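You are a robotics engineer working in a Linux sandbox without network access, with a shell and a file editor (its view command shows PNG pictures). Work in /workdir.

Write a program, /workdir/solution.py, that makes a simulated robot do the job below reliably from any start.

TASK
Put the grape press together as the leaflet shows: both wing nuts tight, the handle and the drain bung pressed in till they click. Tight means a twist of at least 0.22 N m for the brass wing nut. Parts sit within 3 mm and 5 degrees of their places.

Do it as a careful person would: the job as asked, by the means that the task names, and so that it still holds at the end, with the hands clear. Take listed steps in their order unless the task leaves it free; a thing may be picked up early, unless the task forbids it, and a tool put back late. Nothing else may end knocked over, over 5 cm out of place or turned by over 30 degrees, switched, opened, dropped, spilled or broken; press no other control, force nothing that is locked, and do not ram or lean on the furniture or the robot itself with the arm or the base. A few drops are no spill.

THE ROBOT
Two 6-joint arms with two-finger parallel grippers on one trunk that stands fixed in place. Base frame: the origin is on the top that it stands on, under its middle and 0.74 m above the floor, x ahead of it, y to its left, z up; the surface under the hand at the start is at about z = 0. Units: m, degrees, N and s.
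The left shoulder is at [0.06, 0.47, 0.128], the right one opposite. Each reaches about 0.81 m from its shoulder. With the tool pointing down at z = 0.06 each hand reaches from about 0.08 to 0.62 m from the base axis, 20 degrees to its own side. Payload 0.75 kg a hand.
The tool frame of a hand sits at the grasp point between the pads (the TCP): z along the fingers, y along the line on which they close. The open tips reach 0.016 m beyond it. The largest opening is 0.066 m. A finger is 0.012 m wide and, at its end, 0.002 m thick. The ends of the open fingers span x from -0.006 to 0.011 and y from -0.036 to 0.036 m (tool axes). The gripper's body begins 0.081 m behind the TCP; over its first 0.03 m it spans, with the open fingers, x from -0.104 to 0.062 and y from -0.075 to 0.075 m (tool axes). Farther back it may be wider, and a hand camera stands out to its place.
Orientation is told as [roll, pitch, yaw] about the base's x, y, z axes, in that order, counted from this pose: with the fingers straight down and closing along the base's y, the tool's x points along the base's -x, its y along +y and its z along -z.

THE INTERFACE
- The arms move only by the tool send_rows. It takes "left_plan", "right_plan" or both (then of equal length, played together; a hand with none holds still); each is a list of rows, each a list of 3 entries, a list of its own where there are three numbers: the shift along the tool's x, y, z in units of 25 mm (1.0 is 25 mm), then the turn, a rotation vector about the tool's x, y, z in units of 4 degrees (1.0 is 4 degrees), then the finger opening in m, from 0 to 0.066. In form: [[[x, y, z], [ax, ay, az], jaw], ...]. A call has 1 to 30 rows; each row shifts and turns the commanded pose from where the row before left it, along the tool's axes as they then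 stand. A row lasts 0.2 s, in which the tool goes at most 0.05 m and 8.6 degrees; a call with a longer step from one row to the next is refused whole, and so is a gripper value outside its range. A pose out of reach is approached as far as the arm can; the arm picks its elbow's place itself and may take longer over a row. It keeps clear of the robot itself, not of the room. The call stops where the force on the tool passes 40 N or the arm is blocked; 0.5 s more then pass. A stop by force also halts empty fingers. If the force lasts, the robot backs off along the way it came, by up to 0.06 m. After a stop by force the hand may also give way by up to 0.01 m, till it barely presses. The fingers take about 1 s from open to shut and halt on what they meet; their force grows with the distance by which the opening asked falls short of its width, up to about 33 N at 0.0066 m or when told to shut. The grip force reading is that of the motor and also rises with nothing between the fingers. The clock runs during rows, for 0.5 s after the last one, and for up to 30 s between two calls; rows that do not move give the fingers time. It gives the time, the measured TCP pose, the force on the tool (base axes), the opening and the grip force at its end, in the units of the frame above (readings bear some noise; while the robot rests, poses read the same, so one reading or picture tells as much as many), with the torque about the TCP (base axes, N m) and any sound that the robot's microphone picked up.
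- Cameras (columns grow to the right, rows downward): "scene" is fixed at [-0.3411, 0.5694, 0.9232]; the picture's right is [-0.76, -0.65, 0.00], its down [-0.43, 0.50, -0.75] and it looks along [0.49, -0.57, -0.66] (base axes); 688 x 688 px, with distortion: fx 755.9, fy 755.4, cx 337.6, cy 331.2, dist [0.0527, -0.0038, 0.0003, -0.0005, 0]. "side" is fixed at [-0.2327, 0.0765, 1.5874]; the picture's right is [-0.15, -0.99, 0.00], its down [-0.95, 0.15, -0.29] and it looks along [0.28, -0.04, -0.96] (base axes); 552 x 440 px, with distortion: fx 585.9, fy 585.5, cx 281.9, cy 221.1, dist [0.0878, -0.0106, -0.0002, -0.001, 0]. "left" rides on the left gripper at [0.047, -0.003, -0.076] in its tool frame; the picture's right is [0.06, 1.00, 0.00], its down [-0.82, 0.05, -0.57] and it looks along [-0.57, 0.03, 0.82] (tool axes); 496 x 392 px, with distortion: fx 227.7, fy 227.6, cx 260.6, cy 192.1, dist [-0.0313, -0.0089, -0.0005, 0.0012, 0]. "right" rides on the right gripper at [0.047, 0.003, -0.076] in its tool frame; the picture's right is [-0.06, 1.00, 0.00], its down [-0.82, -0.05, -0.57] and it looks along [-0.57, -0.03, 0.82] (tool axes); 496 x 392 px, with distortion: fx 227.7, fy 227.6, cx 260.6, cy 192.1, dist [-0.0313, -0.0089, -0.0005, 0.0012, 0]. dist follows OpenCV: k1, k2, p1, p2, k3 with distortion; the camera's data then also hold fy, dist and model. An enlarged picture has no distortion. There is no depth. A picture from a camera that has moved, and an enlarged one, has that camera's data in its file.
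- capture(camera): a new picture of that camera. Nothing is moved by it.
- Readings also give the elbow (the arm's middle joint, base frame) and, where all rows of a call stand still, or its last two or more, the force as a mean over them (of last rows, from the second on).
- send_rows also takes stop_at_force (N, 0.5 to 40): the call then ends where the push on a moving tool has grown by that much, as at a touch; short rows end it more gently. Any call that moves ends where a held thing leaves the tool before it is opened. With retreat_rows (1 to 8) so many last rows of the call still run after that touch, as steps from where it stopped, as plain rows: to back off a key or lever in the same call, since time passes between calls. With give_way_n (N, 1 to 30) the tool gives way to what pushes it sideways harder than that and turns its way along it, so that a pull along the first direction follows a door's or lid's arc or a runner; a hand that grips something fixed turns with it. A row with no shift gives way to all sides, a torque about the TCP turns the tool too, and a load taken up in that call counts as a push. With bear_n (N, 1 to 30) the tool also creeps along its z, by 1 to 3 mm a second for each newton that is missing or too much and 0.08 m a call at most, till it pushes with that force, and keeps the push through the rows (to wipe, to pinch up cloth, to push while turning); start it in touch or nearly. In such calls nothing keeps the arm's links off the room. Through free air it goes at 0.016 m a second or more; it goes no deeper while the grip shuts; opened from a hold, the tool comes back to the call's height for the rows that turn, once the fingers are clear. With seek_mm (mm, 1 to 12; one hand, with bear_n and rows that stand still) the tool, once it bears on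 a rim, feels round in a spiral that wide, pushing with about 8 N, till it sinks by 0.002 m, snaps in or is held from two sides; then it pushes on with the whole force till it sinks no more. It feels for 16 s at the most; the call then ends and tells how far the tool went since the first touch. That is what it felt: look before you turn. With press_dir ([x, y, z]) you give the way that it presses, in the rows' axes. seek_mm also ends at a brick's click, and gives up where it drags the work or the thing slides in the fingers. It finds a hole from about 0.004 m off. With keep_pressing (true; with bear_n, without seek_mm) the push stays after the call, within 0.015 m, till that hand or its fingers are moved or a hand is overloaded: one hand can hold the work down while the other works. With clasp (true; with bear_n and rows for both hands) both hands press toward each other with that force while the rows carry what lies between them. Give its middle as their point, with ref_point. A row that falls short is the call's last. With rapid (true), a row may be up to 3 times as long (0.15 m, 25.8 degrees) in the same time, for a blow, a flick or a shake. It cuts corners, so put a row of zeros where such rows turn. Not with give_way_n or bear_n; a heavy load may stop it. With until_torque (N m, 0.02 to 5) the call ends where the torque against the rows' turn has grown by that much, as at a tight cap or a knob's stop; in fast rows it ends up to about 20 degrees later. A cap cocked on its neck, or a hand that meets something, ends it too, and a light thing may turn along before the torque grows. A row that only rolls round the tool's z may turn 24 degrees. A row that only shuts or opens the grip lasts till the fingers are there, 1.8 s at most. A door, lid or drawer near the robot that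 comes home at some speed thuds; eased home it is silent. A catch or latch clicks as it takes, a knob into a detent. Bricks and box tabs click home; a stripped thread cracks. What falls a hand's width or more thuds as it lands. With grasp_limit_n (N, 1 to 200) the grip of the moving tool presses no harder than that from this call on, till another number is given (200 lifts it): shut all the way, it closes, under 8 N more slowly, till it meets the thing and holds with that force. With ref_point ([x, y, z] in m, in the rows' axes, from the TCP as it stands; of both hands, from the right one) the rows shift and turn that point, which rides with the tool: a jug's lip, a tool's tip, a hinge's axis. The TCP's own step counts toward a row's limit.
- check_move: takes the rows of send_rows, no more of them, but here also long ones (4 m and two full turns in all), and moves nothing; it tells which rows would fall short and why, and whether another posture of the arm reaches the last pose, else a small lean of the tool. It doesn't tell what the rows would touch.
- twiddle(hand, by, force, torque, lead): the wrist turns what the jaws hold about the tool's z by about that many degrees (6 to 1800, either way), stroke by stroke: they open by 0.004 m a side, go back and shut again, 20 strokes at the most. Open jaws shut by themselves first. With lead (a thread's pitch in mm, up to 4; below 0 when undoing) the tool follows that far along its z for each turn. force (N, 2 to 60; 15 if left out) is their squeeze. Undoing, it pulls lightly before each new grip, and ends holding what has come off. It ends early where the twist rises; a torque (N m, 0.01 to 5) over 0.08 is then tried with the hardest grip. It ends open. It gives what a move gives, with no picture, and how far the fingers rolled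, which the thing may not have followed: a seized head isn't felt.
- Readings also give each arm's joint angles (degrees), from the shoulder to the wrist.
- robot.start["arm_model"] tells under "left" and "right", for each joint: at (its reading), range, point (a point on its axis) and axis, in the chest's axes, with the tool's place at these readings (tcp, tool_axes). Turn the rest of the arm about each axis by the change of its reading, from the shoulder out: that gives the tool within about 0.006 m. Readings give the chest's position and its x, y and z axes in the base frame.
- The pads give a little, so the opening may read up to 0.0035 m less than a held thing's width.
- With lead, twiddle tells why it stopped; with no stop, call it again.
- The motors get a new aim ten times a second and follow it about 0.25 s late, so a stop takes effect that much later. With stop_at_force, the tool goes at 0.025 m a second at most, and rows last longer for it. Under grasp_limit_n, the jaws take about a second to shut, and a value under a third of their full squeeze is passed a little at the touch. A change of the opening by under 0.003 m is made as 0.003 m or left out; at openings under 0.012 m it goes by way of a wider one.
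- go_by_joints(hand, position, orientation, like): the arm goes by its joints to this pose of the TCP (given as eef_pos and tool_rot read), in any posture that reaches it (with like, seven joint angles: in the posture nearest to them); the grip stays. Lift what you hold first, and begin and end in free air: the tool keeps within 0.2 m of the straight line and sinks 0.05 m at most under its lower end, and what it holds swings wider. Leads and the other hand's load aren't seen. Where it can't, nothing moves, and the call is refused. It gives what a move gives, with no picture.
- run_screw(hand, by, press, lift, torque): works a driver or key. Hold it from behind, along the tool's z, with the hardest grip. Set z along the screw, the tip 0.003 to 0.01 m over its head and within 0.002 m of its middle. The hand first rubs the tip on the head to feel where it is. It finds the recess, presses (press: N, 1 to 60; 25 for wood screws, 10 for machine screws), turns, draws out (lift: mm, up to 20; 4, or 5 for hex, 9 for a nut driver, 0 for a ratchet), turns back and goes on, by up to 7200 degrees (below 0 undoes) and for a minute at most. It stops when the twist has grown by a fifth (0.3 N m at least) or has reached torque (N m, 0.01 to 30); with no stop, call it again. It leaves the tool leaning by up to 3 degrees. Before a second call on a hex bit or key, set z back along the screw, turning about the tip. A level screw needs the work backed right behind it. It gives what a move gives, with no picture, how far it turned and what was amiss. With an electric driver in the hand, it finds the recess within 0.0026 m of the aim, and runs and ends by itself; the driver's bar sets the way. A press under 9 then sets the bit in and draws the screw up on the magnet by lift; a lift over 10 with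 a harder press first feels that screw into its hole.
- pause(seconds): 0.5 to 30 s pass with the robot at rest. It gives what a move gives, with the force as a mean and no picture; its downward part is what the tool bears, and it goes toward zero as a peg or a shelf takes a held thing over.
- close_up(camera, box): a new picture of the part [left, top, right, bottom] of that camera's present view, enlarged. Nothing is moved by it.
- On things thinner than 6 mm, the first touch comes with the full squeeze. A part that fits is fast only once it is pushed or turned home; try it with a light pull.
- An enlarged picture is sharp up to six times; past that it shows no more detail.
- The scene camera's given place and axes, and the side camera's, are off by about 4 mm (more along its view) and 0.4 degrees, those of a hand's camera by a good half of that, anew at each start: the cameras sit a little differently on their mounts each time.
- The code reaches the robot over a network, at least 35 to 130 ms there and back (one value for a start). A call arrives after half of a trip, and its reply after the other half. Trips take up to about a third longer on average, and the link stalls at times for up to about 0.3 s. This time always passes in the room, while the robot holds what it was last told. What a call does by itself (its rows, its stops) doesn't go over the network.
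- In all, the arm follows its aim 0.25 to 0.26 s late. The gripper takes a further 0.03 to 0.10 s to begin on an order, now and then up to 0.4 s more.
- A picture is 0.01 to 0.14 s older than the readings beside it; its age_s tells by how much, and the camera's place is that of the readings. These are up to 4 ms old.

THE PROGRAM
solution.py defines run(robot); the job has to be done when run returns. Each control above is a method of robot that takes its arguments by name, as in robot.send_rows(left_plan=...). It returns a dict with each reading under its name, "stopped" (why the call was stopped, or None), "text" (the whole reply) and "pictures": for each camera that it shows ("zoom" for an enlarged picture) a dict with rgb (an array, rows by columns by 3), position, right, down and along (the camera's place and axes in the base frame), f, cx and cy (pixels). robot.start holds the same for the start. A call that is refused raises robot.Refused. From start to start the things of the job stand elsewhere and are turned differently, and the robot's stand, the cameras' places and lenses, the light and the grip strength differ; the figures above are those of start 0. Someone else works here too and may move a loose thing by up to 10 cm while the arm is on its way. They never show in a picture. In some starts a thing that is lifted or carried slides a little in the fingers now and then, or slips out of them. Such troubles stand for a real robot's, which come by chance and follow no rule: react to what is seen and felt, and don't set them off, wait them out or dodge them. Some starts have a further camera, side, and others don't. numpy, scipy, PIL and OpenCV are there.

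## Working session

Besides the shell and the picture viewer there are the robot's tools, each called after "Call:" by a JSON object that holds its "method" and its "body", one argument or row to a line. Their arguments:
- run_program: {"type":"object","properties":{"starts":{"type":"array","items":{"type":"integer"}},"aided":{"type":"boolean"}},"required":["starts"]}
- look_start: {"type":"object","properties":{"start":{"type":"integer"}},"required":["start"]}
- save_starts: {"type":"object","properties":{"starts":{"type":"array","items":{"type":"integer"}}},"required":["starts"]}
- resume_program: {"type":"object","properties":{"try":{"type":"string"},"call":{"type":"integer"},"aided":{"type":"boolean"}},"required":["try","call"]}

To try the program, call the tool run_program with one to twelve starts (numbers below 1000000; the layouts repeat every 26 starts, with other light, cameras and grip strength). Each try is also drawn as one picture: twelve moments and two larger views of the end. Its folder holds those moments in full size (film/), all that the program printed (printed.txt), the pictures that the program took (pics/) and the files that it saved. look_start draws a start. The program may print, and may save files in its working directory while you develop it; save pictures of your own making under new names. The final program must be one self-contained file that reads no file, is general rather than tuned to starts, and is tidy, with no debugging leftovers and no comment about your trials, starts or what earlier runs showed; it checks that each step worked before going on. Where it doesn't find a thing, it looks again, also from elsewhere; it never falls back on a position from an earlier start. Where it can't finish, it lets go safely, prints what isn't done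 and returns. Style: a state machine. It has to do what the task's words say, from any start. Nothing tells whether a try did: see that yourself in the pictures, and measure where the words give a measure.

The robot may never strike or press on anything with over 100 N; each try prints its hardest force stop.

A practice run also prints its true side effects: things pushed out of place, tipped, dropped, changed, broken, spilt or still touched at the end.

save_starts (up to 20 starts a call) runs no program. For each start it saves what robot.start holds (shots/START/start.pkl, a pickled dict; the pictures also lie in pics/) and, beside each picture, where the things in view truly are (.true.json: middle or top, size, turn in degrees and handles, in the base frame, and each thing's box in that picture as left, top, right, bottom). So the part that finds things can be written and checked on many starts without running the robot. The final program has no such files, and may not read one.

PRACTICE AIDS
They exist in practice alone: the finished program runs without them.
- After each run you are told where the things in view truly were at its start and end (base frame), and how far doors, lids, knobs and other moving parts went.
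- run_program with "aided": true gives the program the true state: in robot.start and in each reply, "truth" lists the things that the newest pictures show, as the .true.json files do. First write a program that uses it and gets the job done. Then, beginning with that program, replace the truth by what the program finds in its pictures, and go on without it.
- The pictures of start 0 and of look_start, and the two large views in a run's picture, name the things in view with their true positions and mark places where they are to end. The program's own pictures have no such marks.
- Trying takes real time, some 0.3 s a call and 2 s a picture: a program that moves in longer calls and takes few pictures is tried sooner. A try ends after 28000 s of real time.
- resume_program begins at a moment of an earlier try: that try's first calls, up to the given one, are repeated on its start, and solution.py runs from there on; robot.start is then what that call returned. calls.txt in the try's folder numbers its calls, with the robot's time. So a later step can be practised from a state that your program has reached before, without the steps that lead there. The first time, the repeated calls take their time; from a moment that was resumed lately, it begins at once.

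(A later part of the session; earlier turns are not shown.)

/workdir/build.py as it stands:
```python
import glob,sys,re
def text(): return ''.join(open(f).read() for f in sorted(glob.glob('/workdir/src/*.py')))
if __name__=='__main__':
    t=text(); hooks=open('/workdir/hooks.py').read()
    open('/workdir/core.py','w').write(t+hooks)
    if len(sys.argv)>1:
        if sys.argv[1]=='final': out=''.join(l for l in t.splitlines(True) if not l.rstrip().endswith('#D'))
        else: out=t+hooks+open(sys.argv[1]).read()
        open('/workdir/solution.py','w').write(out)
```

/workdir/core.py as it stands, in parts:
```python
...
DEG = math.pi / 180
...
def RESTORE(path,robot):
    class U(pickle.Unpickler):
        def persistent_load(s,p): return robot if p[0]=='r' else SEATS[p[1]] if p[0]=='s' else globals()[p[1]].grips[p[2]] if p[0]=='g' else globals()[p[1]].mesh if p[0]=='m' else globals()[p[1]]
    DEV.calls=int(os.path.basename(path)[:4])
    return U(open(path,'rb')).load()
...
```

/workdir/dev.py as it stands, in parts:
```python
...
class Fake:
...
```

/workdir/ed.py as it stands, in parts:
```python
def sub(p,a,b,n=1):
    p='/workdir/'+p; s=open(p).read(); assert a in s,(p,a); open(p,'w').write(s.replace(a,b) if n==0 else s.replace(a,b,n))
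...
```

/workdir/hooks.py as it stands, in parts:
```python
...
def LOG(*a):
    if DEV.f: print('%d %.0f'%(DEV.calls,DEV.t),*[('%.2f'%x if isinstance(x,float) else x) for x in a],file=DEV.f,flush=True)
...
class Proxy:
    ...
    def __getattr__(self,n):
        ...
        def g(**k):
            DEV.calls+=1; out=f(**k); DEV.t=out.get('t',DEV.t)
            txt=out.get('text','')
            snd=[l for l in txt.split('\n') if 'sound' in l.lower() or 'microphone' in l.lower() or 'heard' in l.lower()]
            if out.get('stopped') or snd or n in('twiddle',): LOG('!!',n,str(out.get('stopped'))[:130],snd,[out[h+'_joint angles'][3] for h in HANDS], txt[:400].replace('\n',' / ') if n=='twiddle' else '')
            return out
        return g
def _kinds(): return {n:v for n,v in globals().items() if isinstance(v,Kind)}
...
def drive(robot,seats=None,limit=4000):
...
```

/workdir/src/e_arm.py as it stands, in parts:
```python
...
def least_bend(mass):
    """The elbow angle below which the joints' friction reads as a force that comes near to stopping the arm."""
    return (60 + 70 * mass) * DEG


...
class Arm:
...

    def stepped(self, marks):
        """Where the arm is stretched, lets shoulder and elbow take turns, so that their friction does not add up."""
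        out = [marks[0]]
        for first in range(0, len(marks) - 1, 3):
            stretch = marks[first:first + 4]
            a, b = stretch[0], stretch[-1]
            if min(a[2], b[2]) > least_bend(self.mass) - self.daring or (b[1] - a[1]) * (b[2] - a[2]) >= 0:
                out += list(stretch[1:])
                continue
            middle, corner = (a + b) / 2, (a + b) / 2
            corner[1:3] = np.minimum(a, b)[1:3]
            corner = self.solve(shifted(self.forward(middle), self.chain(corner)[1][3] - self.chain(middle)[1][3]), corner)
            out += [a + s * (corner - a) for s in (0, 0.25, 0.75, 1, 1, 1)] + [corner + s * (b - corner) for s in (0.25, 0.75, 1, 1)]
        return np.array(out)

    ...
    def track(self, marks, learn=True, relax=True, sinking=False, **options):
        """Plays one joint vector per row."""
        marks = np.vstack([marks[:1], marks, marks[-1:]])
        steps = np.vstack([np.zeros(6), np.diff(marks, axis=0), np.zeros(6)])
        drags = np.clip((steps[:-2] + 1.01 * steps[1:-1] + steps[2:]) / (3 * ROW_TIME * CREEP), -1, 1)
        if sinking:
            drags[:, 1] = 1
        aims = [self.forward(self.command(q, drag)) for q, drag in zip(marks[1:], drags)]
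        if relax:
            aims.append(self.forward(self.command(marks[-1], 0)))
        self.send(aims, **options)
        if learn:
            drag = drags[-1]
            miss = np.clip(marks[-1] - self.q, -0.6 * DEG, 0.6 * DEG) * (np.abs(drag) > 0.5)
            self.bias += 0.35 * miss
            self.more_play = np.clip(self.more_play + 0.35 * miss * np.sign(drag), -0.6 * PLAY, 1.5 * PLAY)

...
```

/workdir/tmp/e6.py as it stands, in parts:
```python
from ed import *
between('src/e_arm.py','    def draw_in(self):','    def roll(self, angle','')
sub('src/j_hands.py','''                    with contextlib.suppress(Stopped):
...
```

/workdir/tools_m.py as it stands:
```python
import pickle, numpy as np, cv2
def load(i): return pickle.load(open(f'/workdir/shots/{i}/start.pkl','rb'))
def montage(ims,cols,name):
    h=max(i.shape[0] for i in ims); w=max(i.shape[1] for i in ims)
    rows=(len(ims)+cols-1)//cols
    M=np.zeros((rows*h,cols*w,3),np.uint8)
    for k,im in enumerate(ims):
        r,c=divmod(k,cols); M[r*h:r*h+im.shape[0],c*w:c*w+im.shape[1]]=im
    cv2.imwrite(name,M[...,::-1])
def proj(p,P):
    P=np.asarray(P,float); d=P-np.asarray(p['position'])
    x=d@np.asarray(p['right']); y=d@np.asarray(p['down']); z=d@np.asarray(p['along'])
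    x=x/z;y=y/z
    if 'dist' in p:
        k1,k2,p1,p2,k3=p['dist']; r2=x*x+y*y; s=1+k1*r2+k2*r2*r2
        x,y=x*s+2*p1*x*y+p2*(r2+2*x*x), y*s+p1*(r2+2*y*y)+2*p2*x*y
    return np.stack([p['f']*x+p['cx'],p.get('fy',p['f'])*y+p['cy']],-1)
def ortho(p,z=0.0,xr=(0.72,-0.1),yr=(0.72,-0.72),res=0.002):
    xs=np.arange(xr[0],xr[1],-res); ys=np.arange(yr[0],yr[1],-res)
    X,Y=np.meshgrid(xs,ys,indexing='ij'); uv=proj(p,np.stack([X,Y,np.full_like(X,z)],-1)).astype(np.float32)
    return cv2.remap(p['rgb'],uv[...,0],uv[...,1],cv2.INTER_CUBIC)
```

```bash
cd /workdir; ls runs/036_start*/s; cat > tmp/b1.py <<'E'
from dev import *
import glob
for f in sorted(glob.glob('/workdir/runs/036_start*/s/*.pkl')):
    c=RESTORE(f,Fake(None))
    print(f[14:], [(a.hand[0],(a.bias/DEG).round(1).tolist(),(a.more_play/DEG).round(2).tolist()) for a in c.arms])
a=c.arms[0]; print(a.reply['text']); print([k for k in a.reply])
E
./py tmp/b1.py
```

```text
runs/036_start26/s:
0138_skip.pkl

runs/036_start27/s:
0815_skip.pkl

runs/036_start29/s:
0864_skip.pkl

runs/036_start32/s:
0943_skip.pkl

runs/036_start34/s:
0431_skip.pkl
0561_search.pkl
0609_search.pkl
0624_search.pkl
0624_skip.pkl
0635_search.pkl
0646_search.pkl
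0658_search.pkl
0670_search.pkl
0718_search.pkl
0747_skip.pkl
0819_search.pkl
0919_search.pkl
1039_skip.pkl

runs/036_start35/s:
0611_skip.pkl

runs/036_start39/s:
0075_search.pkl
0109_search.pkl
0133_search.pkl
0161_search.pkl
0192_search.pkl
0212_search.pkl
0232_search.pkl
0252_search.pkl
0272_search.pkl
0292_search.pkl
0294_skip.pkl
0681_skip.pkl

runs/036_start43/s:
0400_search.pkl
0527_search.pkl
0555_search.pkl
0574_search.pkl
0602_search.pkl
0621_search.pkl
0649_search.pkl
0649_skip.pkl
0878_skip.pkl
036_start26/s/0138_skip.pkl [('l', [-0.1, 0.1, -0.2, 0.2, 0.2, -0.1], [-0.01, 0.2, -0.0, 0.02, -0.17, -0.07]), ('r', [0.0, -0.4, 0.0, -0.1, 0.1, 0.0], [-0.09, 0.24, 0.0, 0.03, 0.05, -0.02])]
036_start27/s/0815_skip.pkl [('l', [0.0, 1.1, -0.3, -0.1, 0.5, 1.4], [-0.13, -0.24, 0.04, 0.38, -0.08, 0.53]), ('r', [0.6, -0.1, 1.4, -0.3, 1.5, 1.4], [0.11, -0.06, -0.04, 0.09, 0.09, 0.49])]
036_start29/s/0864_skip.pkl [('l', [0.3, 0.0, -0.3, 0.2, 0.1, -0.1], [-0.13, 0.13, 0.15, -0.09, 0.08, -0.11]), ('r', [-0.0, 0.9, -0.6, 2.0, -0.2, -0.4], [0.03, 0.78, 0.38, 0.38, 0.27, 0.57])]
036_start32/s/0943_skip.pkl [('l', [0.1, 0.1, -0.2, -0.1, 0.2, 0.2], [0.12, -0.18, -0.15, -0.09, 0.12, -0.23]), ('r', [0.1, 0.5, 0.3, -0.2, -0.4, 0.1], [-0.08, 0.48, -0.06, -0.08, 0.25, 0.51])]
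036_start34/s/0431_skip.pkl [('l', [0.1, 0.2, -0.4, -0.2, 0.2, 0.1], [-0.12, -0.01, 0.02, 0.04, -0.16, -0.1]), ('r', [0.1, -0.4, 0.5, -0.1, -0.2, 0.2], [0.02, 0.1, 0.09, -0.15, -0.02, -0.23])]
036_start34/s/0561_search.pkl [('l', [-0.1, 0.1, -0.4, -0.1, 0.2, -0.1], [-0.13, -0.04, -0.07, -0.01, 0.13, -0.19]), ('r', [1.4, 2.0, 1.4, 0.8, -3.0, 0.9], [0.33, 0.78, 0.38, 0.17, 0.21, 0.57])]
036_start34/s/0609_search.pkl [('l', [-0.1, 0.1, -0.2, -0.1, 0.1, -0.2], [-0.13, -0.04, -0.09, -0.1, 0.19, -0.19]), ('r', [-0.3, 1.9, 3.9, 0.8, -6.4, -1.0], [0.33, 0.78, 0.38, 0.38, 0.42, 0.57])]
036_start34/s/0624_search.pkl [('l', [0.1, -0.1, -0.3, -0.1, 0.0, 0.1], [0.03, 0.17, 0.13, -0.14, -0.12, -0.13]), ('r', [-0.3, 1.9, 3.9, 0.8, -6.4, -1.0], [0.33, 0.78, 0.38, 0.38, 0.42, 0.57])]
036_start34/s/0624_skip.pkl [('l', [0.1, -0.1, -0.3, -0.1, 0.0, 0.1], [0.03, 0.17, 0.13, -0.14, -0.12, -0.13]), ('r', [-0.3, 1.9, 3.9, 0.8, -6.4, -1.0], [0.33, 0.78, 0.38, 0.38, 0.42, 0.57])]
036_start34/s/0635_search.pkl [('l', [0.1, -0.1, -0.3, -0.1, 0.0, 0.1], [-0.13, 0.09, -0.01, -0.13, -0.15, -0.23]), ('r', [0.3, 1.3, 3.7, 0.3, -7.0, -0.3], [0.33, 0.78, 0.38, 0.38, 0.42, 0.57])]
036_start34/s/0646_search.pkl [('l', [0.1, -0.1, -0.3, -0.2, 0.0, 0.1], [-0.13, 0.12, 0.0, -0.04, -0.14, -0.21]), ('r', [0.9, 0.6, 3.5, 0.3, -7.6, 0.3], [0.33, 0.78, 0.38, 0.38, 0.42, 0.57])]
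036_start34/s/0658_search.pkl [('l', [0.2, -0.1, -0.3, -0.2, -0.0, 0.1], [-0.12, 0.07, 0.0, -0.03, -0.17, -0.17]), ('r', [1.6, -0.0, 3.3, 0.8, -8.3, 0.9], [0.33, 0.78, 0.38, 0.38, 0.42, 0.57])]
036_start34/s/0670_search.pkl [('l', [0.2, -0.1, -0.2, -0.2, 0.0, 0.2], [-0.11, -0.06, -0.1, -0.07, -0.17, -0.11]), ('r', [2.2, -0.6, 3.1, 1.2, -8.9, 1.6], [0.33, 0.78, 0.38, 0.38, 0.42, 0.57])]
036_start34/s/0718_search.pkl [('l', [0.3, -0.1, -0.1, -0.2, -0.1, 0.1], [-0.13, -0.07, -0.15, -0.08, -0.17, -0.23]), ('r', [3.0, -1.9, 4.4, -0.1, -10.2, 1.6], [0.12, 0.78, 0.17, 0.38, 0.21, 0.57])]
036_start34/s/0747_skip.pkl [('l', [0.3, -0.1, -0.1, -0.2, -0.1, 0.1], [-0.13, -0.07, -0.15, -0.08, -0.17, -0.23]), ('r', [3.2, -2.1, 4.6, -0.3, -9.9, 1.4], [0.33, 0.57, 0.38, 0.38, 0.0, 0.57])]
036_start34/s/0819_search.pkl [('l', [0.3, -0.2, -0.4, -0.4, 0.1, 0.1], [0.06, 0.37, 0.28, -0.12, -0.17, -0.09]), ('r', [0.4, 0.4, 0.4, 0.0, -5.7, 0.4], [0.09, 0.4, 0.17, -0.15, 0.42, 0.01])]
036_start34/s/0919_search.pkl [('l', [0.3, -0.3, -0.2, -0.3, -0.1, 0.1], [-0.02, 0.17, 0.08, -0.06, -0.04, -0.09]), ('r', [0.5, -0.3, 0.5, 0.3, -0.6, 0.6], [0.19, -0.03, -0.1, -0.15, -0.02, -0.23])]
036_start34/s/1039_skip.pkl [('l', [0.3, -0.3, -0.2, -0.3, -0.1, 0.1], [-0.02, 0.17, 0.08, -0.06, -0.04, -0.09]), ('r', [9.9, 1.3, 3.2, 6.3, -11.9, -4.8], [0.33, 0.78, 0.17, 0.38, 0.42, 0.57])]
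036_start35/s/0611_skip.pkl [('l', [-0.1, 0.1, -0.3, 0.3, -0.0, -0.1], [-0.13, 0.05, -0.08, -0.13, -0.17, 0.01]), ('r', [-0.0, -0.1, -0.1, -0.3, 0.1, 0.0], [0.06, -0.09, -0.07, -0.09, -0.11, -0.23])]
036_start39/s/0075_search.pkl [('l', [2.3, -2.3, 2.1, 1.0, 1.5, -1.3], [0.33, 0.78, 0.38, 0.38, 0.42, 0.36]), ('r', [1.4, 2.0, -2.5, -0.9, 1.1, -0.6], [-0.13, 0.11, 0.11, -0.14, -0.17, -0.19])]
036_start39/s/0109_search.pkl [('l', [5.2, -1.0, 2.1, -1.7, -0.8, 0.8], [0.33, 0.78, 0.38, 0.38, 0.42, 0.57]), ('r', [1.6, 2.1, -2.9, -0.9, 0.8, -0.6], [0.08, 0.24, 0.38, -0.14, 0.09, -0.21])]
036_start39/s/0133_search.pkl [('l', [6.7, -0.2, 0.4, -3.4, -0.8, 0.6], [0.33, 0.78, 0.38, 0.38, 0.42, 0.57]), ('r', [1.7, 2.2, -3.1, -1.0, 0.8, -0.5], [0.18, 0.31, 0.38, -0.04, 0.09, -0.14])]
036_start39/s/0161_search.pkl [('l', [5.0, 0.2, -0.4, -2.5, 0.5, 0.6], [0.12, 0.15, 0.12, 0.38, -0.07, 0.52]), ('r', [1.8, 2.2, -3.3, -1.0, 0.8, -0.4], [0.29, 0.13, 0.13, 0.02, 0.18, -0.05])]
036_start39/s/0192_search.pkl [('l', [2.5, 0.6, -0.6, -1.7, 0.6, 0.6], [0.32, -0.31, -0.02, -0.15, -0.11, 0.08]), ('r', [1.6, 2.3, -3.3, -0.9, 0.7, -0.5], [0.15, -0.04, 0.04, -0.09, 0.24, -0.12])]
036_start39/s/0212_search.pkl [('l', [1.7, 0.5, -0.7, -1.7, 0.7, 0.8], [0.33, -0.24, 0.02, -0.15, -0.15, 0.41]), ('r', [1.7, 2.3, -3.4, -1.0, 0.6, -0.5], [0.09, 0.04, 0.15, -0.03, 0.06, -0.12])]
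036_start39/s/0232_search.pkl [('l', [1.4, 0.6, -0.9, -1.9, 0.7, 0.6], [0.33, -0.25, 0.1, -0.15, -0.06, 0.26]), ('r', [1.7, 2.3, -3.5, -1.0, 0.7, -0.5], [-0.01, -0.01, 0.01, -0.03, -0.02, -0.12])]
036_start39/s/0252_search.pkl [('l', [1.4, 0.6, -0.6, -1.7, 0.7, 0.6], [0.33, -0.31, 0.0, -0.15, -0.16, 0.15]), ('r', [1.8, 2.3, -3.6, -0.9, 0.7, -0.5], [0.03, -0.01, -0.15, -0.06, -0.02, -0.1])]
036_start39/s/0272_search.pkl [('l', [1.3, 0.5, -0.9, -1.7, 0.7, 0.6], [0.33, -0.31, 0.17, -0.15, 0.01, 0.13]), ('r', [1.7, 2.3, -3.5, -0.9, 0.6, -0.6], [-0.0, 0.02, -0.11, -0.13, 0.03, -0.15])]
036_start39/s/0292_search.pkl [('l', [1.3, 0.5, -0.7, -1.7, 0.6, 0.7], [0.33, -0.13, 0.1, -0.15, 0.05, 0.26]), ('r', [1.9, 2.3, -3.4, -1.0, 0.6, -0.6], [-0.13, 0.02, -0.06, -0.15, 0.06, -0.15])]
036_start39/s/0294_skip.pkl [('l', [1.0, 0.4, -0.6, -1.7, 0.7, 0.6], [0.33, -0.21, -0.01, -0.13, 0.03, 0.1]), ('r', [1.9, 2.3, -3.4, -1.0, 0.6, -0.6], [-0.13, 0.02, -0.06, -0.15, 0.06, -0.15])]
036_start39/s/0681_skip.pkl [('l', [0.4, -0.2, -0.9, -2.2, 0.1, 1.1], [-0.12, -0.12, 0.19, 0.08, 0.14, -0.23]), ('r', [0.7, 1.4, -2.6, -0.7, 1.2, -1.2], [-0.07, -0.31, -0.15, -0.11, -0.17, 0.48])]
036_start43/s/0400_search.pkl [('l', [-0.5, 0.2, -0.4, 0.0, 0.2, -0.4], [0.1, 0.32, 0.14, 0.08, 0.03, 0.2]), ('r', [0.0, 0.1, -0.2, 0.1, 0.0, 0.2], [0.04, 0.02, 0.05, -0.11, -0.12, -0.1])]
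036_start43/s/0527_search.pkl [('l', [-0.2, -0.3, 0.4, 0.1, -0.5, -0.2], [-0.06, 0.17, 0.25, -0.08, -0.13, -0.23]), ('r', [0.4, 0.2, -0.3, -0.0, 0.2, 0.3], [-0.13, 0.1, 0.09, -0.01, -0.07, -0.18])]
036_start43/s/0555_search.pkl [('l', [-0.2, -0.3, 0.4, -0.1, -0.3, -0.3], [-0.12, 0.22, 0.01, -0.15, -0.17, -0.21]), ('r', [0.3, 0.1, -0.3, -0.1, 0.2, 0.3], [0.01, -0.05, -0.09, -0.13, -0.0, -0.1])]
036_start43/s/0574_search.pkl [('l', [-0.1, -0.5, 0.6, 0.1, -0.4, -0.1], [-0.05, 0.28, 0.06, -0.15, -0.14, -0.23]), ('r', [0.3, 0.1, -0.3, -0.0, 0.1, 0.3], [-0.09, 0.13, 0.09, -0.11, -0.07, -0.17])]
036_start43/s/0602_search.pkl [('l', [-0.0, -0.3, 0.5, -0.0, -0.3, -0.2], [0.06, 0.16, -0.07, -0.11, -0.01, -0.23]), ('r', [0.3, 0.0, -0.4, 0.1, 0.1, 0.1], [-0.13, 0.11, 0.09, -0.11, -0.11, 0.02])]
036_start43/s/0621_search.pkl [('l', [-0.0, -0.3, 0.7, -0.1, -0.5, 0.0], [0.07, 0.28, 0.07, -0.15, -0.06, -0.23]), ('r', [0.3, 0.0, -0.3, 0.0, 0.1, 0.2], [-0.12, 0.13, 0.05, -0.12, -0.03, -0.11])]
036_start43/s/0649_search.pkl [('l', [-0.0, -0.3, 0.5, -0.1, -0.5, -0.1], [0.03, 0.15, -0.03, -0.15, -0.17, -0.07]), ('r', [0.3, 0.2, -0.4, 0.0, 0.1, 0.3], [-0.13, 0.16, 0.16, 0.05, -0.17, -0.23])]
036_start43/s/0649_skip.pkl [('l', [-0.0, -0.3, 0.5, -0.1, -0.5, -0.1], [0.03, 0.15, -0.03, -0.15, -0.17, -0.07]), ('r', [0.3, 0.2, -0.4, 0.0, 0.1, 0.3], [-0.13, 0.16, 0.16, 0.05, -0.17, -0.23])]
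036_start43/s/0878_skip.pkl [('l', [0.2, -0.3, 0.3, -0.1, -0.3, -0.0], [0.04, 0.16, 0.04, -0.15, -0.08, -0.16]), ('r', [1.3, 1.4, 1.8, -0.3, -0.5, 2.2], [0.33, 0.78, 0.38, 0.06, 0.42, 0.57])]
t: 1461.9
left_eef_pos: [0.3127, 0.4361, 0.3522]
left_tool_rot: [0.1, -9.9, -3.1]
left_force: [3.2, -1.5, 1.5]
left_ft_torque: [0.08, 0.02, 0.07]
left_width: 0.0661
left_finger_force: 0.0
left_joint angles: [8.5, -21.4, 0.0, 87.8, -1.1, 103.8, 5.0]
left_elbow: [0.0069, 0.478, 0.429]
right_eef_pos: [0.317, -0.4394, 0.3564]
right_tool_rot: [0.6, -10.9, 1.3]
right_force: [-0.2, 0.1, -0.3]
right_ft_torque: [-0.03, 0.03, -0.05]
right_width: 0.0661
right_finger_force: 0.1
right_joint angles: [7.2, -21.1, 0.0, 86.9, -0.5, 103.4, 5.6]
right_elbow: [0.008, -0.477, 0.4287]
left joints allow a turn about the tool's z of: [180.0, -170.0]
chest position: [-0.0001, 0.0002, 0.1281]
chest axes: [[1.0, 0.0, 0.0], [0.0, 1.0, 0.0], [0.0, 0.0, 1.0]]
['stopped', 'text', 't', 'left_eef_pos', 'left_tool_rot', 'left_force', 'left_ft_torque', 'left_width', 'left_finger_force', 'left_joint angles', 'left_elbow', 'right_eef_pos', 'right_tool_rot', 'right_force', 'right_ft_torque', 'right_width', 'right_finger_force', 'right_joint angles', 'right_elbow', "left joints allow a turn about the tool's z of", 'chest position', 'chest axes', 'pictures']
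```

```bash
cd /workdir; ./lg 036_start27 150 | awk '$1>=505 && $1<=692' | grep -v -E "refit wing|hold|share" | cut -c1-150
```

```text
506 945 rolled 179 twist 0.05 [-3.5  3.8 -4.6] w 39.50 q3 72.62
509 948 nut [-0.6 0.1 3.8|-0.4 -0.6 -0.0]
513 957 rolled 179 twist 0.05 [-1.6  0.7 -0.5] w 39.50 q3 72.69
516 960 nut [-0.5 0.2 3.2|-0.3 -0.6 -0.0]
519 968 rolled 180 twist 0.06 [ 1.2 -5.8 -1. ] w 39.50 q3 72.64
522 971 nut [-0.7 0.1 2.5|-0.4 -0.6 -0.0]
526 980 rolled 179 twist 0.07 [ 4.5 -8.3  1.9] w 39.50 q3 72.97
529 983 nut [-0.4 0.0 1.7|-0.4 -0.5 0.0]
533 992 rolled 179 twist 0.06 [-0.6 -1.5  0.2] w 39.50 q3 72.97
536 996 nut [-0.5 0.0 1.3|-0.3 -0.6 -0.0]
540 1004 rolled 179 twist 0.03 [  4.4 -10.1   5.1] w 39.50 q3 73.17
543 1007 nut [-0.4 0.1 0.6|-0.4 -0.5 -0.0]
546 1015 rolled 180 twist 0.05 [  4.5 -10.7   4.3] w 39.50 q3 73.17
549 1018 nut [-0.3 -0.0 -0.2|-0.3 -0.5 -0.0]
552 1024 !! send_rows stopped in row 13 (left hand): the torque grew by the amount asked; the commanded pose is now the measured one [] [73.2, 87.8] 
552 1024 rolled 109 twist -0.23 [-1.4  4.5  0.3] w 39.70 q3 73.23
557 1030 twists [0.23 0.34 0.42 0.44 0.43] 39.50
559 1030 tight 0.38 [1.0 -0.9 -0.4|-0.5 0.8 -0.0]
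560 1032 == right wing nut right grip 0 0.32 [ 0.14 -0.26  0.  ] [ 0.3  -0.09  0.18]
565 1047 at [-0.8 -0.2 -0.4|-0.3 0.1 -0.0] q [ 70.61  -8.19 143.36  -0.11  45.06  44.52]
567 1049 shut [-0.4 0.1 -0.0|-0.1 0.1 0.2] 39.50 32.90
572 1057 base [-1.3 -0.6 0.7|0.0 -0.1 -0.1] 0.66 501
573 1058 over [-0.2 0.2 10.0|0.3 -0.1 -0.1]
574 1060 gate [0.4 -0.6 -5.7|-0.1 0.0 0.1]
581 1070 nut [-1.3 -0.3 7.7|0.5 0.2 -0.0]
585 1080 rolled 179 twist 0.06 [ 6.5 10.5  8.1] w 39.50 q3 71.11
588 1084 nut [-1.2 -0.2 7.1|0.6 0.2 -0.0]
591 1092 rolled 179 twist 0.08 [ 0.6  3.  -0.4] w 39.50 q3 71.38
594 1096 nut [-1.1 -0.5 6.3|0.5 0.2 -0.0]
598 1105 rolled 179 twist 0.08 [-5.9 -8.5 -5.8] w 39.50 q3 71.58
601 1109 nut [-1.1 -0.3 5.4|0.6 0.2 -0.0]
605 1118 rolled 179 twist 0.04 [2.8 5.7 1.9] w 39.50 q3 71.79
608 1121 nut [-1.0 -0.3 5.0|0.6 0.1 -0.0]
612 1130 rolled 179 twist 0.05 [ 0.  -1.9  0.6] w 39.50 q3 71.53
615 1134 nut [-1.2 -0.3 4.2|0.6 0.2 -0.0]
619 1142 rolled 180 twist 0.09 [-5.9 -9.4 -3.9] w 39.50 q3 71.85
622 1146 nut [-1.2 -0.2 4.0|0.6 0.3 -0.0]
625 1154 rolled 179 twist 0.05 [-3.5 -6.8 -2.3] w 39.50 q3 71.71
628 1158 nut [-1.4 -0.3 3.2|0.6 0.3 -0.0]
632 1166 rolled 179 twist 0.05 [-0.4 -2.5  0.1] w 39.50 q3 71.95
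635 1170 nut [-1.3 -0.5 2.5|0.6 0.1 -0.0]
638 1178 rolled 179 twist 0.07 [4.8 6.9 4.2] w 39.50 q3 72.10
641 1182 nut [-1.3 -0.3 1.9|0.7 0.3 -0.0]
645 1192 rolled 179 twist 0.04 [-3.2 -5.   0.7] w 39.50 q3 72.22
648 1196 nut [-1.1 -0.4 1.4|0.6 0.4 -0.0]
651 1203 rolled 179 twist 0.07 [4.3 7.1 3.4] w 39.50 q3 72.45
654 1208 nut [-1.3 -0.2 0.6|0.6 0.3 -0.0]
658 1214 !! send_rows stopped in row 3 (right hand): the torque grew by the amount asked; the commanded pose is now the measured one [] [89.6, 72.2] 
658 1214 rolled 24 twist -0.32 [-4.9 -5.9  0.3] w 39.50 q3 72.25
661 1216 twists [0.16 0.38 0.45] 39.50
663 1217 tight 0.39 [-1.6 -0.6 0.6|0.5 -0.1 -0.0]
664 1219 == relay handle left grip 9 0.24 [0.37 0.52 0.01] [0.37 0.51 0.  ]
667 1229 refit handle [2.7 0.8 -0.9|-0.8 -1.2 -0.2] 0.58 393
669 1234 at [-7.3 -0.4 0.3|-0.5 -0.3 0.7] q [ -6.34  -2.94 140.    27.23  30.27  20.64]
672 1238 SETBACK take handle the hand does not get to the handle ['grasp']
676 1241 snap recover left [0.36 0.47 0.07] w 34.00
676 1241 == relay handle left grip 5 1.17 [0.37 0.52 0.01] [0.37 0.51 0.  ]
678 1252 refit handle [-2.1 -0.5 0.4|1.3 1.1 0.9] 0.54 358
679 1255 at [-5.8 -0.2 -0.5|0.1 0.6 -0.2] q [  -6.76   -2.29  139.5    28.74   32.69 -160.15]
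683 1260 shut [-0.8 -0.2 -0.3|-0.1 -0.2 0.1] 14.70 33.10
689 1270 down 1.40
692 1274 == handle left grip 3 1.58 [0.37 0.51 0.  ] [0.3  0.   0.19]
```

```bash
cd /workdir; ./lg 036_start39 190 | head -34; echo; ./lg 036_start26 190 | head -40
```

```text
55 116 found [('base', [0.29, -0.05, 0.0]), ('leaflet', [0.533, -0.055, 0.1]), ('rack', [0.212, 0.141, 0.014]), ('rack', [0.245, -0.288, 0.014]), ('beam', [0.455, 0.115, 0.046]), ('follower'
75 187 search wing nut 0.41 (array([ 0.02, -0.22,  0.01]), array([-0., -0.,  1.])) near None
75 187 == relay beam left grip 5 2.59 [ 0.46  0.12 -0.  ] [ 0.1  -0.18  0.  ]
77 191 refit beam [-0.5 3.3 -1.2|0.6 1.5 0.4] 0.68 380
81 210 at [44.9 44.0 22.1|24.5 -18.8 -4.7] q [-31.11  32.1   72.62 -10.    65.17  84.5 ]
84 225 SETBACK take stave 1 the hand does not get to the beam ['grasp']
88 228 snap recover left [0.53 0.2  0.16] w 59.90
88 228 == relay beam left grip 10 2.48 [ 0.45  0.12 -0.  ] [0.1 0.  0. ]
90 236 refit beam [2.6 -0.3 1.7|0.5 1.3 2.7] 0.21 700
90 236 SETBACK take stave 1 the beam is not where it was ['grasp', 'refit']
94 240 snap recover left [0.46 0.17 0.18] w 33.90
109 253 search beam 0.61 (array([0.45, 0.12, 0.05]), array([ 0., -0.,  1.])) near [0.46 0.12 0.04]
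109 253 == relay beam left grip 4 4.92 [0.45 0.12 0.  ] [ 0.1  -0.15  0.  ]
112 259 refit beam [0.0 0.0 0.0|0.0 0.0 0.0] 0.00 0
112 259 SETBACK take stave 1 the beam is not where it was ['grasp', 'refit']
115 260 snap recover left [0.23 0.28 0.4 ] w 59.90
133 285 search beam 0.69 (array([0.46, 0.12, 0.05]), array([ 0., -0.,  1.])) near [0.45 0.12 0.05]
133 285 == relay beam left grip 11 5.00 [0.46 0.12 0.  ] [0.1 0.  0. ]
136 296 refit beam [0.0 0.0 0.0|0.0 0.0 0.0] 0.00 0
136 296 SETBACK take stave 1 the beam is not where it was ['grasp', 'refit']
140 300 snap recover left [0.43 0.91 0.68] w 33.90
143 310 !! send_rows stopped in row 9 (left hand): the force on the tool passed its limit at 70 N (the readings are from after the stop); the commanded [] [74.2, 88.7] 
143 310 SETBACK search stave 1 stopped in row 9 (left hand): the force on the tool passed i ['move', 'go', 'travel']
147 313 snap recover left [0.26 1.   0.44] w 65.90
161 334 search beam 0.77 (array([0.46, 0.11, 0.05]), array([-0.,  0.,  1.])) near [0.46 0.12 0.05]
161 334 == relay beam left grip 5 8.58 [0.46 0.11 0.  ] [ 0.1  -0.18  0.  ]
163 343 refit beam [3.9 2.7 0.5|-1.0 1.2 0.5] 0.61 418
165 348 at [27.5 29.7 3.6|-0.8 -0.1 4.8] q [-24.65  29.62  89.7  -49.88  49.85  89.41]
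168 354 SETBACK take stave 1 the hand does not get to the beam ['grasp']
172 358 snap recover left [0.5  0.19 0.1 ] w 59.90
172 358 == relay beam left grip 4 9.92 [0.46 0.11 0.  ] [ 0.1  -0.15  0.  ]
174 364 refit beam [12.1 3.0 -0.1|-0.2 0.1 -0.2] 0.05 534
174 364 SETBACK take stave 1 the beam is not where it was ['grasp', 'refit']
178 367 snap recover left [0.5  0.2  0.13] w 59.90

68 138 found [('base', [0.299, -0.104, 0.0]), ('leaflet', [0.554, -0.002, 0.1]), ('rack', [0.125, 0.096, 0.014]), ('rack', [0.222, -0.351, 0.014]), ('beam', [0.38, 0.067, 0.046]), ('follower
68 138 == relay beam right grip 5 5.21 [ 0.38  0.07 -0.  ] [ 0.52 -0.36  0.  ]
70 155 refit beam [1.5 4.3 -0.1|1.1 0.0 -0.1] 0.63 635
72 159 at [0.5 -0.2 0.0|-0.1 -0.1 -0.2] q [ 50.05  42.6   66.52  40.37  48.29 -69.37]
73 161 shut [0.1 -0.0 0.2|-0.0 -0.1 -0.0] 33.40 32.70
75 162 hold beam [1.6 0.7 -4.8|-0.6 1.3 0.6] 0.51 165 w 33.40
76 167 !! send_rows stopped in row 16 (right hand): the force on the tool passed its limit at 40 N (the readings are from after the stop); the command [] [88.0, 65.0] 
76 167 SETBACK put_down stave 1 stopped in row 16 (right hand): the force on the tool passed ['go', 'travel', 'follow']
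79 167 snap held right [0.37 0.06 0.07] w 33.40
80 170 !! send_rows stopped in row 8 (right hand): the force on the tool passed its limit at 40 N (the readings are from after the stop); the commande [] [88.0, 61.5] 
80 170 SETBACK recover stave 1 stopped in row 8 (right hand): the force on the tool passed  ['back_off', 'follow', 'track']
83 170 snap held right [0.38 0.06 0.09] w 33.40
84 173 !! send_rows stopped in row 8 (right hand): the force on the tool passed its limit at 40 N (the readings are from after the stop); the commande [] [88.0, 57.4] 
84 173 SETBACK recover stave 1 stopped in row 8 (right hand): the force on the tool passed  ['back_off', 'follow', 'track']
87 173 snap held right [0.38 0.06 0.11] w 33.40
89 176 hold beam [2.4 -0.9 -0.3|0.5 3.6 -0.3] 0.53 147 w 33.40
90 178 !! send_rows stopped in row 5 (right hand): the force on the tool passed its limit at 40 N (the readings are from after the stop); the commande [] [88.0, 51.2] 
90 178 SETBACK put_down stave 1 stopped in row 5 (right hand): the force on the tool passed  ['go', 'travel', 'follow']
93 179 snap held right [0.38 0.06 0.15] w 33.40
95 184 hold beam [0.8 1.1 -1.6|-0.3 -0.1 0.8] 0.50 148 w 33.40
96 187 !! send_rows stopped in row 4 (right hand): the force on the tool passed its limit at 40 N (the readings are from after the stop); the commande [] [88.0, 42.9] 
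96 187 SETBACK put_down stave 1 stopped in row 4 (right hand): the force on the tool passed  ['go', 'travel', 'follow']
99 187 snap held right [0.38 0.06 0.2 ] w 33.40
102 195 hold beam [1.3 0.5 -0.3|-0.4 2.0 0.2] 0.53 144 w 33.40
103 198 !! send_rows stopped in row 4 (right hand): the force on the tool passed its limit at 40 N (the readings are from after the stop); the commande [] [88.0, 24.2] 
103 198 SETBACK put_down stave 1 stopped in row 4 (right hand): the force on the tool passed  ['go', 'travel', 'follow']
106 198 snap held right [0.38 0.06 0.26] w 33.40
107 198 hold beam [1.3 -0.4 -0.9|0.1 1.3 -0.3] 0.52 145 w 33.40
108 201 !! send_rows stopped in row 4 (right hand): the force on the tool passed its limit at 40 N (the readings are from after the stop); the commande [] [88.0, 24.0] 
108 201 SETBACK put_down stave 1 stopped in row 4 (right hand): the force on the tool passed  ['go', 'travel', 'follow']
111 202 snap held right [0.38 0.06 0.27] w 33.40
112 202 hold beam [2.5 -0.1 -2.4|-0.2 2.4 -0.3] 0.53 151 w 33.40
113 204 !! send_rows stopped in row 4 (right hand): the force on the tool passed its limit at 40 N (the readings are from after the stop); the commande [] [88.0, 23.6] 
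113 204 SETBACK put_down stave 1 stopped in row 4 (right hand): the force on the tool passed  ['go', 'travel', 'follow']
116 205 snap held right [0.38 0.06 0.27] w 33.40
117 205 hold beam [-0.1 0.1 0.1|-0.3 -0.2 -0.2] 0.52 155 w 33.40
118 208 !! send_rows stopped in row 5 (right hand): the force on the tool passed its limit at 40 N (the readings are from after the stop); the commande [] [88.0, 22.1] 
118 208 SETBACK put_down stave 1 stopped in row 5 (right hand): the force on the tool passed  ['go', 'travel', 'follow']
121 208 snap held right [0.38 0.05 0.27] w 33.40
122 208 hold beam [-0.0 0.4 0.0|-0.3 0.1 0.2] 0.52 151 w 33.40
```

```bash
cd /workdir; cp -r src tmp/src_ctx8; cat ed.py; python3 - <<'E'
from ed import *
sub('hooks.py',"""            return out
        return g""","""            odd=[l for l in txt.split('\\n') if l and not l.startswith(('t:','left_','right_','chest','heard','stopped')) and 'joints allow' not in l]
            if odd and n not in('capture','close_up'): LOG('??',n,[l[:260] for l in odd])
            return out
        return g""")
sub('src/e_arm.py',"""        if sinking:
            drags[:, 1] = 1
""","""        if sinking:
            drags[:, 1] = 1
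        else:
            taking_turns = self.stretched(marks[1:, 2]) & (drags[:, 1] * drags[:, 2] < 0.01)
            drags[taking_turns, 1:3] = np.clip(drags[taking_turns, 1:3].sum(1, keepdims=True), -1, 1)
""")
sub('src/e_arm.py',"""if min(a[2], b[2]) > least_bend(self.mass) - self.daring or (b[1] - a[1]) * (b[2] - a[2]) >= 0:""","""if not self.stretched(min(a[2], b[2])) or (b[1] - a[1]) * (b[2] - a[2]) >= 0:""")
sub('src/e_arm.py',"""    def stepped(self, marks):""","""    def stretched(self, bend):
        return bend < least_bend(self.mass) - self.daring

    def stepped(self, marks):""")
E
cat > x_17.py <<'E'

def run(robot):
    r=robot.check_move(left_plan=[[[0,0,0],[0,0,0],0.066]]); print(r['text'][:300])
    drive(robot,None,235)
E
python3 build.py x_17.py
```

```text
def sub(p,a,b,n=1):
    p='/workdir/'+p; s=open(p).read(); assert a in s,(p,a); open(p,'w').write(s.replace(a,b) if n==0 else s.replace(a,b,n))
def between(p,a,b,new):
    """replace from the start of a up to the start of b (b=None: end of file)"""
    p='/workdir/'+p; s=open(p).read(); i=s.index(a); j=len(s) if b is None else s.index(b,i+1); open(p,'w').write(s[:i]+new+s[j:])
```

Call:
{"method": "run_program", "body": {
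  "starts": [26,39]
}}

```text
start 26: the program ran to its end; ended at 247 s after 139 calls; force stops 10, the hardest at 40 N; side effects: none; picture: runs/037_start26/film.png
truly, at the start (base frame, m): oak stave middle [0.083, 0.144, 0.066], turned -80.0 degrees; oak stave middle [0.134, 0.153, 0.066], turned -80.0 degrees; oak stave middle [0.091, 0.098, 0.066], turned -80.0 degrees; oak stave middle [0.143, 0.108, 0.066], turned -80.0 degrees; oak stave middle [0.1, 0.053, 0.066], turned -80.0 degrees; oak stave middle [0.151, 0.062, 0.066], turned -80.0 degrees; oak stave middle [0.187, -0.304, 0.066], turned -84.0 degrees; oak stave middle [0.239, -0.298, 0.066], turned -84.0 degrees; oak stave middle [0.192, -0.349, 0.066], turned -84.0 degrees; oak stave middle [0.244, -0.344, 0.066], turned -84.0 degrees; oak stave middle [0.197, -0.395, 0.066], turned -84.0 degrees; oak stave middle [0.249, -0.39, 0.066], turned -84.0 degrees; black eared hoop middle [0.425, 0.051, 0.008], turned -83.0 degrees; tinned top hoop middle [0.426, -0.221, 0.01], turned 79.0 degrees; press follower middle [0.439, -0.531, 0.042], turned -156.0 degrees; red press beam middle [0.377, 0.071, 0.044], turned 98.0 degrees
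truly, at the end (base frame, m): oak stave middle [0.083, 0.144, 0.066], turned -80.0 degrees; oak stave middle [0.134, 0.153, 0.066], turned -80.0 degrees; oak stave middle [0.091, 0.098, 0.066], turned -80.0 degrees; oak stave middle [0.143, 0.108, 0.066], turned -80.0 degrees; oak stave middle [0.1, 0.053, 0.066], turned -80.0 degrees; oak stave middle [0.151, 0.062, 0.066], turned -80.0 degrees; oak stave middle [0.187, -0.304, 0.066], turned -84.0 degrees; oak stave middle [0.239, -0.298, 0.066], turned -84.0 degrees; oak stave middle [0.192, -0.349, 0.066], turned -84.0 degrees; oak stave middle [0.244, -0.344, 0.066], turned -84.0 degrees; oak stave middle [0.197, -0.395, 0.066], turned -84.0 degrees; oak stave middle [0.249, -0.39, 0.066], turned -84.0 degrees; black eared hoop middle [0.425, 0.051, 0.008], turned -83.0 degrees; tinned top hoop middle [0.426, -0.221, 0.01], turned 79.0 degrees; press follower middle [0.439, -0.531, 0.042], turned -156.0 degrees; red press beam middle [0.361, -0.416, 0.044], turned -136.0 degrees
every row is in reach
Setback in put_down: stopped in row 8 (right hand): the force on the t
Setback in recover: stopped in row 6 (right hand): the force on the to
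Setback in recover: stopped in row 9 (right hand): the force on the to
Setback in recover: stopped in row 4 (right hand): the force on the to
Setback in put_down: stopped in row 5 (right hand): the force on the t
Setback in recover: stopped in row 12 (right hand): the force on the t
Setback in put_down: stopped in row 3 (right hand): the force on the t
Setback in put_down: stopped in row 6 (right hand): the force on the t
Setback in put_down: stopped in row 4 (right hand): the force on the t
Setback in put_down: stopped in row 6 (right hand): the force on the t
END 0 t 247

start 39: the program ran to its end; ended at 236 s after 469 calls; force stops 1, the hardest at 40 N; side effects: none; picture: runs/037_start39/film.png
truly, at the start (base frame, m): oak stave middle [0.198, 0.188, 0.066], turned -100.0 degrees; oak stave middle [0.249, 0.179, 0.066], turned -100.0 degrees; oak stave middle [0.19, 0.143, 0.066], turned -100.0 degrees; oak stave middle [0.241, 0.134, 0.066], turned -100.0 degrees; oak stave middle [0.182, 0.097, 0.066], turned -100.0 degrees; oak stave middle [0.233, 0.088, 0.066], turned -100.0 degrees; oak stave middle [0.227, -0.243, 0.066], turned -89.0 degrees; oak stave middle [0.279, -0.243, 0.066], turned -89.0 degrees; oak stave middle [0.227, -0.289, 0.066], turned -89.0 degrees; oak stave middle [0.279, -0.289, 0.066], turned -89.0 degrees; oak stave middle [0.228, -0.335, 0.066], turned -89.0 degrees; oak stave middle [0.28, -0.335, 0.066], turned -89.0 degrees; black eared hoop middle [0.422, 0.109, 0.008], turned -87.0 degrees; tinned top hoop middle [0.412, -0.26, 0.01], turned -101.0 degrees; press follower middle [0.322, -0.444, 0.042], turned -99.0 degrees; red press beam middle [0.463, 0.118, 0.044], turned 76.0 degrees
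truly, at the end (base frame, m): oak stave middle [0.198, 0.188, 0.066], turned -100.0 degrees; oak stave middle [0.249, 0.179, 0.066], turned -100.0 degrees; oak stave middle [0.19, 0.143, 0.066], turned -100.0 degrees; oak stave middle [0.241, 0.134, 0.066], turned -100.0 degrees; oak stave middle [0.182, 0.097, 0.066], turned -100.0 degrees; oak stave middle [0.233, 0.088, 0.066], turned -100.0 degrees; oak stave middle [0.227, -0.243, 0.066], turned -89.0 degrees; oak stave middle [0.279, -0.243, 0.066], turned -89.0 degrees; oak stave middle [0.227, -0.289, 0.066], turned -89.0 degrees; oak stave middle [0.279, -0.289, 0.066], turned -89.0 degrees; oak stave middle [0.228, -0.335, 0.066], turned -89.0 degrees; oak stave middle [0.28, -0.335, 0.066], turned -89.0 degrees; black eared hoop middle [0.422, 0.109, 0.008], turned -87.0 degrees; tinned top hoop middle [0.412, -0.26, 0.01], turned -101.0 degrees; press follower middle [0.322, -0.444, 0.042], turned -99.0 degrees; red press beam middle [0.463, 0.118, 0.044], turned 76.0 degrees
hoose: no stave was found
Setback in choose: no stave was found
Setback in choose: no stave was found
Setback in choose: no stave was found
Setback in choose: no stave was found
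SKIP stave 7
Setback in choose: no stave was found
Setback in choose: no stave was found
Setback in choose: no stave was found
Setback in choose: no stave was found
Setback in choose: no stave was found
Setback in choose: no stave was found
Setback in choose: no stave was found
Setback in choose: no stave was found
Setback in choose: no stave was found
Setback in choose: no stave was found
Setback in choose: no stave was found
Setback in choose: no stave was found
Setback in choose: no stave was found
SKIP stave 8
Setback in choose: no stave was found
Setback in choose: no stave was found
Setback in choose: no stave was found
Setback in choose: no stave was found
Setback in choose: no stave was found
Setback in choose: no stave was found
Setback in choose: no stave was found
Setback in choose: no stave was found
Setback in choose: no stave was found
Setback in choose: no stave was found
Setback in choose: no stave was found
Setback in choose: no stave was found
Setback in choose: no stave was found
SKIP stave 9
Setback in choose: no stave was found
Setback in choose: no stave was found
Setback in choose: no stave was found
Setback in choose: no stave was found
Setback in choose: no stave was found
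Setback in choose: no stave was found
Setback in choose: no stave was found
Setback in choose: no stave was found
Setback in choose: no stave was found
Setback in choose: no stave was found
Setback in choose: no stave was found
Setback in choose: no stave was found
Setback in choose: no stave was found
SKIP stave 10
Setback in choose: no stave was found
Setback in choose: no stave was found
Setback in choose: no stave was found
Setback in choose: no stave was found
Setback in choose: no stave was found
Setback in choose: no stave was found
Setback in choose: no stave was found
Setback in choose: no stave was found
Setback in choose: no stave was found
Setback in choose: no stave was found
Setback in choose: no stave was found
Setback in choose: no stave was found
Setback in choose: no stave was found
SKIP stave 11
Setback in choose: no stave was found
Setback in choose: no stave was found
Setback in choose: no stave was found
Setback in choose: no stave was found
Setback in choose: no stave was found
Setback in choose: no stave was found
Setback in choose: no stave was found
END 11 t 236
```

```bash
cd /workdir; ./lg 037_start39 330 | head -14; echo; ./lg 037_start26 330 | grep -v SETBACK | head -30
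```

```text
9 14 ?? send_rows ['left hand out of reach, approached as far as the arm can: row 3 (row 3: joint 5 at its end (1 is at the shoulder); short by 0.011 m and 1.0 degrees)']
12 17 ?? send_rows ['left hand out of reach, approached as far as the arm can: row 2 (row 2: joint 5 at its end (1 is at the shoulder); short by 0.026 m and 3.0 degrees)']
14 18 ?? send_rows ['left hand out of reach, approached as far as the arm can: row 1 (row 1: joint 5 at its end (1 is at the shoulder); short by 0.045 m and 5.0 degrees)']
47 101 !! send_rows stopped in row 21 (right hand): the force on the tool passed its limit at 40 N (the readings are from after the stop) (hand on the [] [79.6, 54.7] 
47 101 ?? send_rows ['stops so far: 1, the hardest at 40 N']
47 101 SETBACK look None stopped in row 21 (right hand): the force on the tool passed ['calibrate', 'go_high', 'follow']
48 102 ?? send_rows ['stops so far: 1, the hardest at 40 N']
49 105 ?? send_rows ['stops so far: 1, the hardest at 40 N']
51 105 snap recover left [ 0.1  -0.02  0.22] w 66.00
51 105 SETBACK choose stave 1 no stave was found []
52 106 ?? send_rows ['stops so far: 1, the hardest at 40 N']
53 109 ?? send_rows ['stops so far: 1, the hardest at 40 N']
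55 109 snap recover left [0.02 0.03 0.22] w 66.00
55 109 SETBACK choose stave 1 no stave was found []

68 138 found [('base', [0.299, -0.104, 0.0]), ('leaflet', [0.554, -0.001, 0.1]), ('rack', [0.125, 0.096, 0.014]), ('rack', [0.222, -0.351, 0.014]), ('beam', [0.38, 0.068, 0.046]), ('follower', [0.44, -0.534, 0.025]), ('eared hoop', [0.436, 0.044, 0.008]), ('top hoop', [0.43, -0.225, 0.012]), ('cradle', [0.286, 0.28, 0.02]), ('ha
68 138 == relay beam right grip 5 5.21 [ 0.38  0.07 -0.  ] [ 0.52 -0.36  0.  ]
70 154 refit beam [1.4 4.5 0.0|1.0 0.1 -0.2] 0.64 658
72 158 at [1.0 0.8 1.4|0.2 -0.0 0.0] q [ 50.07  42.76  66.01  40.51  48.68 -69.39]
76 163 shut [0.8 1.1 1.2|0.0 -0.1 0.2] 33.10 32.80
78 165 hold beam [4.6 0.2 -4.9|-0.3 4.7 0.7] 0.48 164 w 33.10
78 165 hold beam [5.6 0.1 -5.8|-0.3 5.7 0.6] 0.48 161 w 33.10
79 168 !! send_rows stopped in row 8 (right hand): the force on the tool passed its limit at 40 N (the readings are from after the stop); the commande [] [87.7, 63.7] 
79 168 ?? send_rows ['stops so far: 1, the hardest at 40 N']
80 169 ?? send_rows ['stops so far: 1, the hardest at 40 N']
82 169 snap held right [0.38 0.06 0.07] w 33.10
83 171 !! send_rows stopped in row 6 (right hand): the force on the tool passed its limit at 40 N (the readings are from after the stop); the commande [] [87.7, 62.7] 
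83 171 ?? send_rows ['stops so far: 2, the hardest at 40 N']
84 172 ?? send_rows ['stops so far: 2, the hardest at 40 N']
86 172 snap held right [0.38 0.06 0.07] w 33.10
87 174 !! send_rows stopped in row 9 (right hand): the force on the tool passed its limit at 40 N (the readings are from after the stop); the commande [] [87.7, 58.8] 
87 174 ?? send_rows ['stops so far: 3, the hardest at 40 N']
88 175 ?? send_rows ['stops so far: 3, the hardest at 40 N']
90 175 snap held right [0.38 0.06 0.09] w 33.10
91 176 !! send_rows stopped in row 4 (right hand): the force on the tool passed its limit at 40 N (the readings are from after the stop); the commande [] [87.7, 59.1] 
91 176 ?? send_rows ['stops so far: 4, the hardest at 40 N']
92 177 ?? send_rows ['stops so far: 4, the hardest at 40 N']
94 177 snap held right [0.38 0.06 0.09] w 33.10
95 179 ?? send_rows ['stops so far: 4, the hardest at 40 N']
96 179 hold beam [2.9 0.3 -2.6|0.1 2.7 0.4] 0.50 150 w 33.10
97 182 !! send_rows stopped in row 5 (right hand): the force on the tool passed its limit at 40 N (the readings are from after the stop); the commande [] [87.7, 54.2] 
97 182 ?? send_rows ['stops so far: 5, the hardest at 40 N']
98 183 ?? send_rows ['stops so far: 5, the hardest at 40 N']
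100 183 snap held right [0.38 0.06 0.12] w 33.10
101 186 !! send_rows stopped in row 12 (right hand): the force on the tool passed its limit at 40 N (the readings are from after the stop); the command [] [87.7, 47.6] 
```

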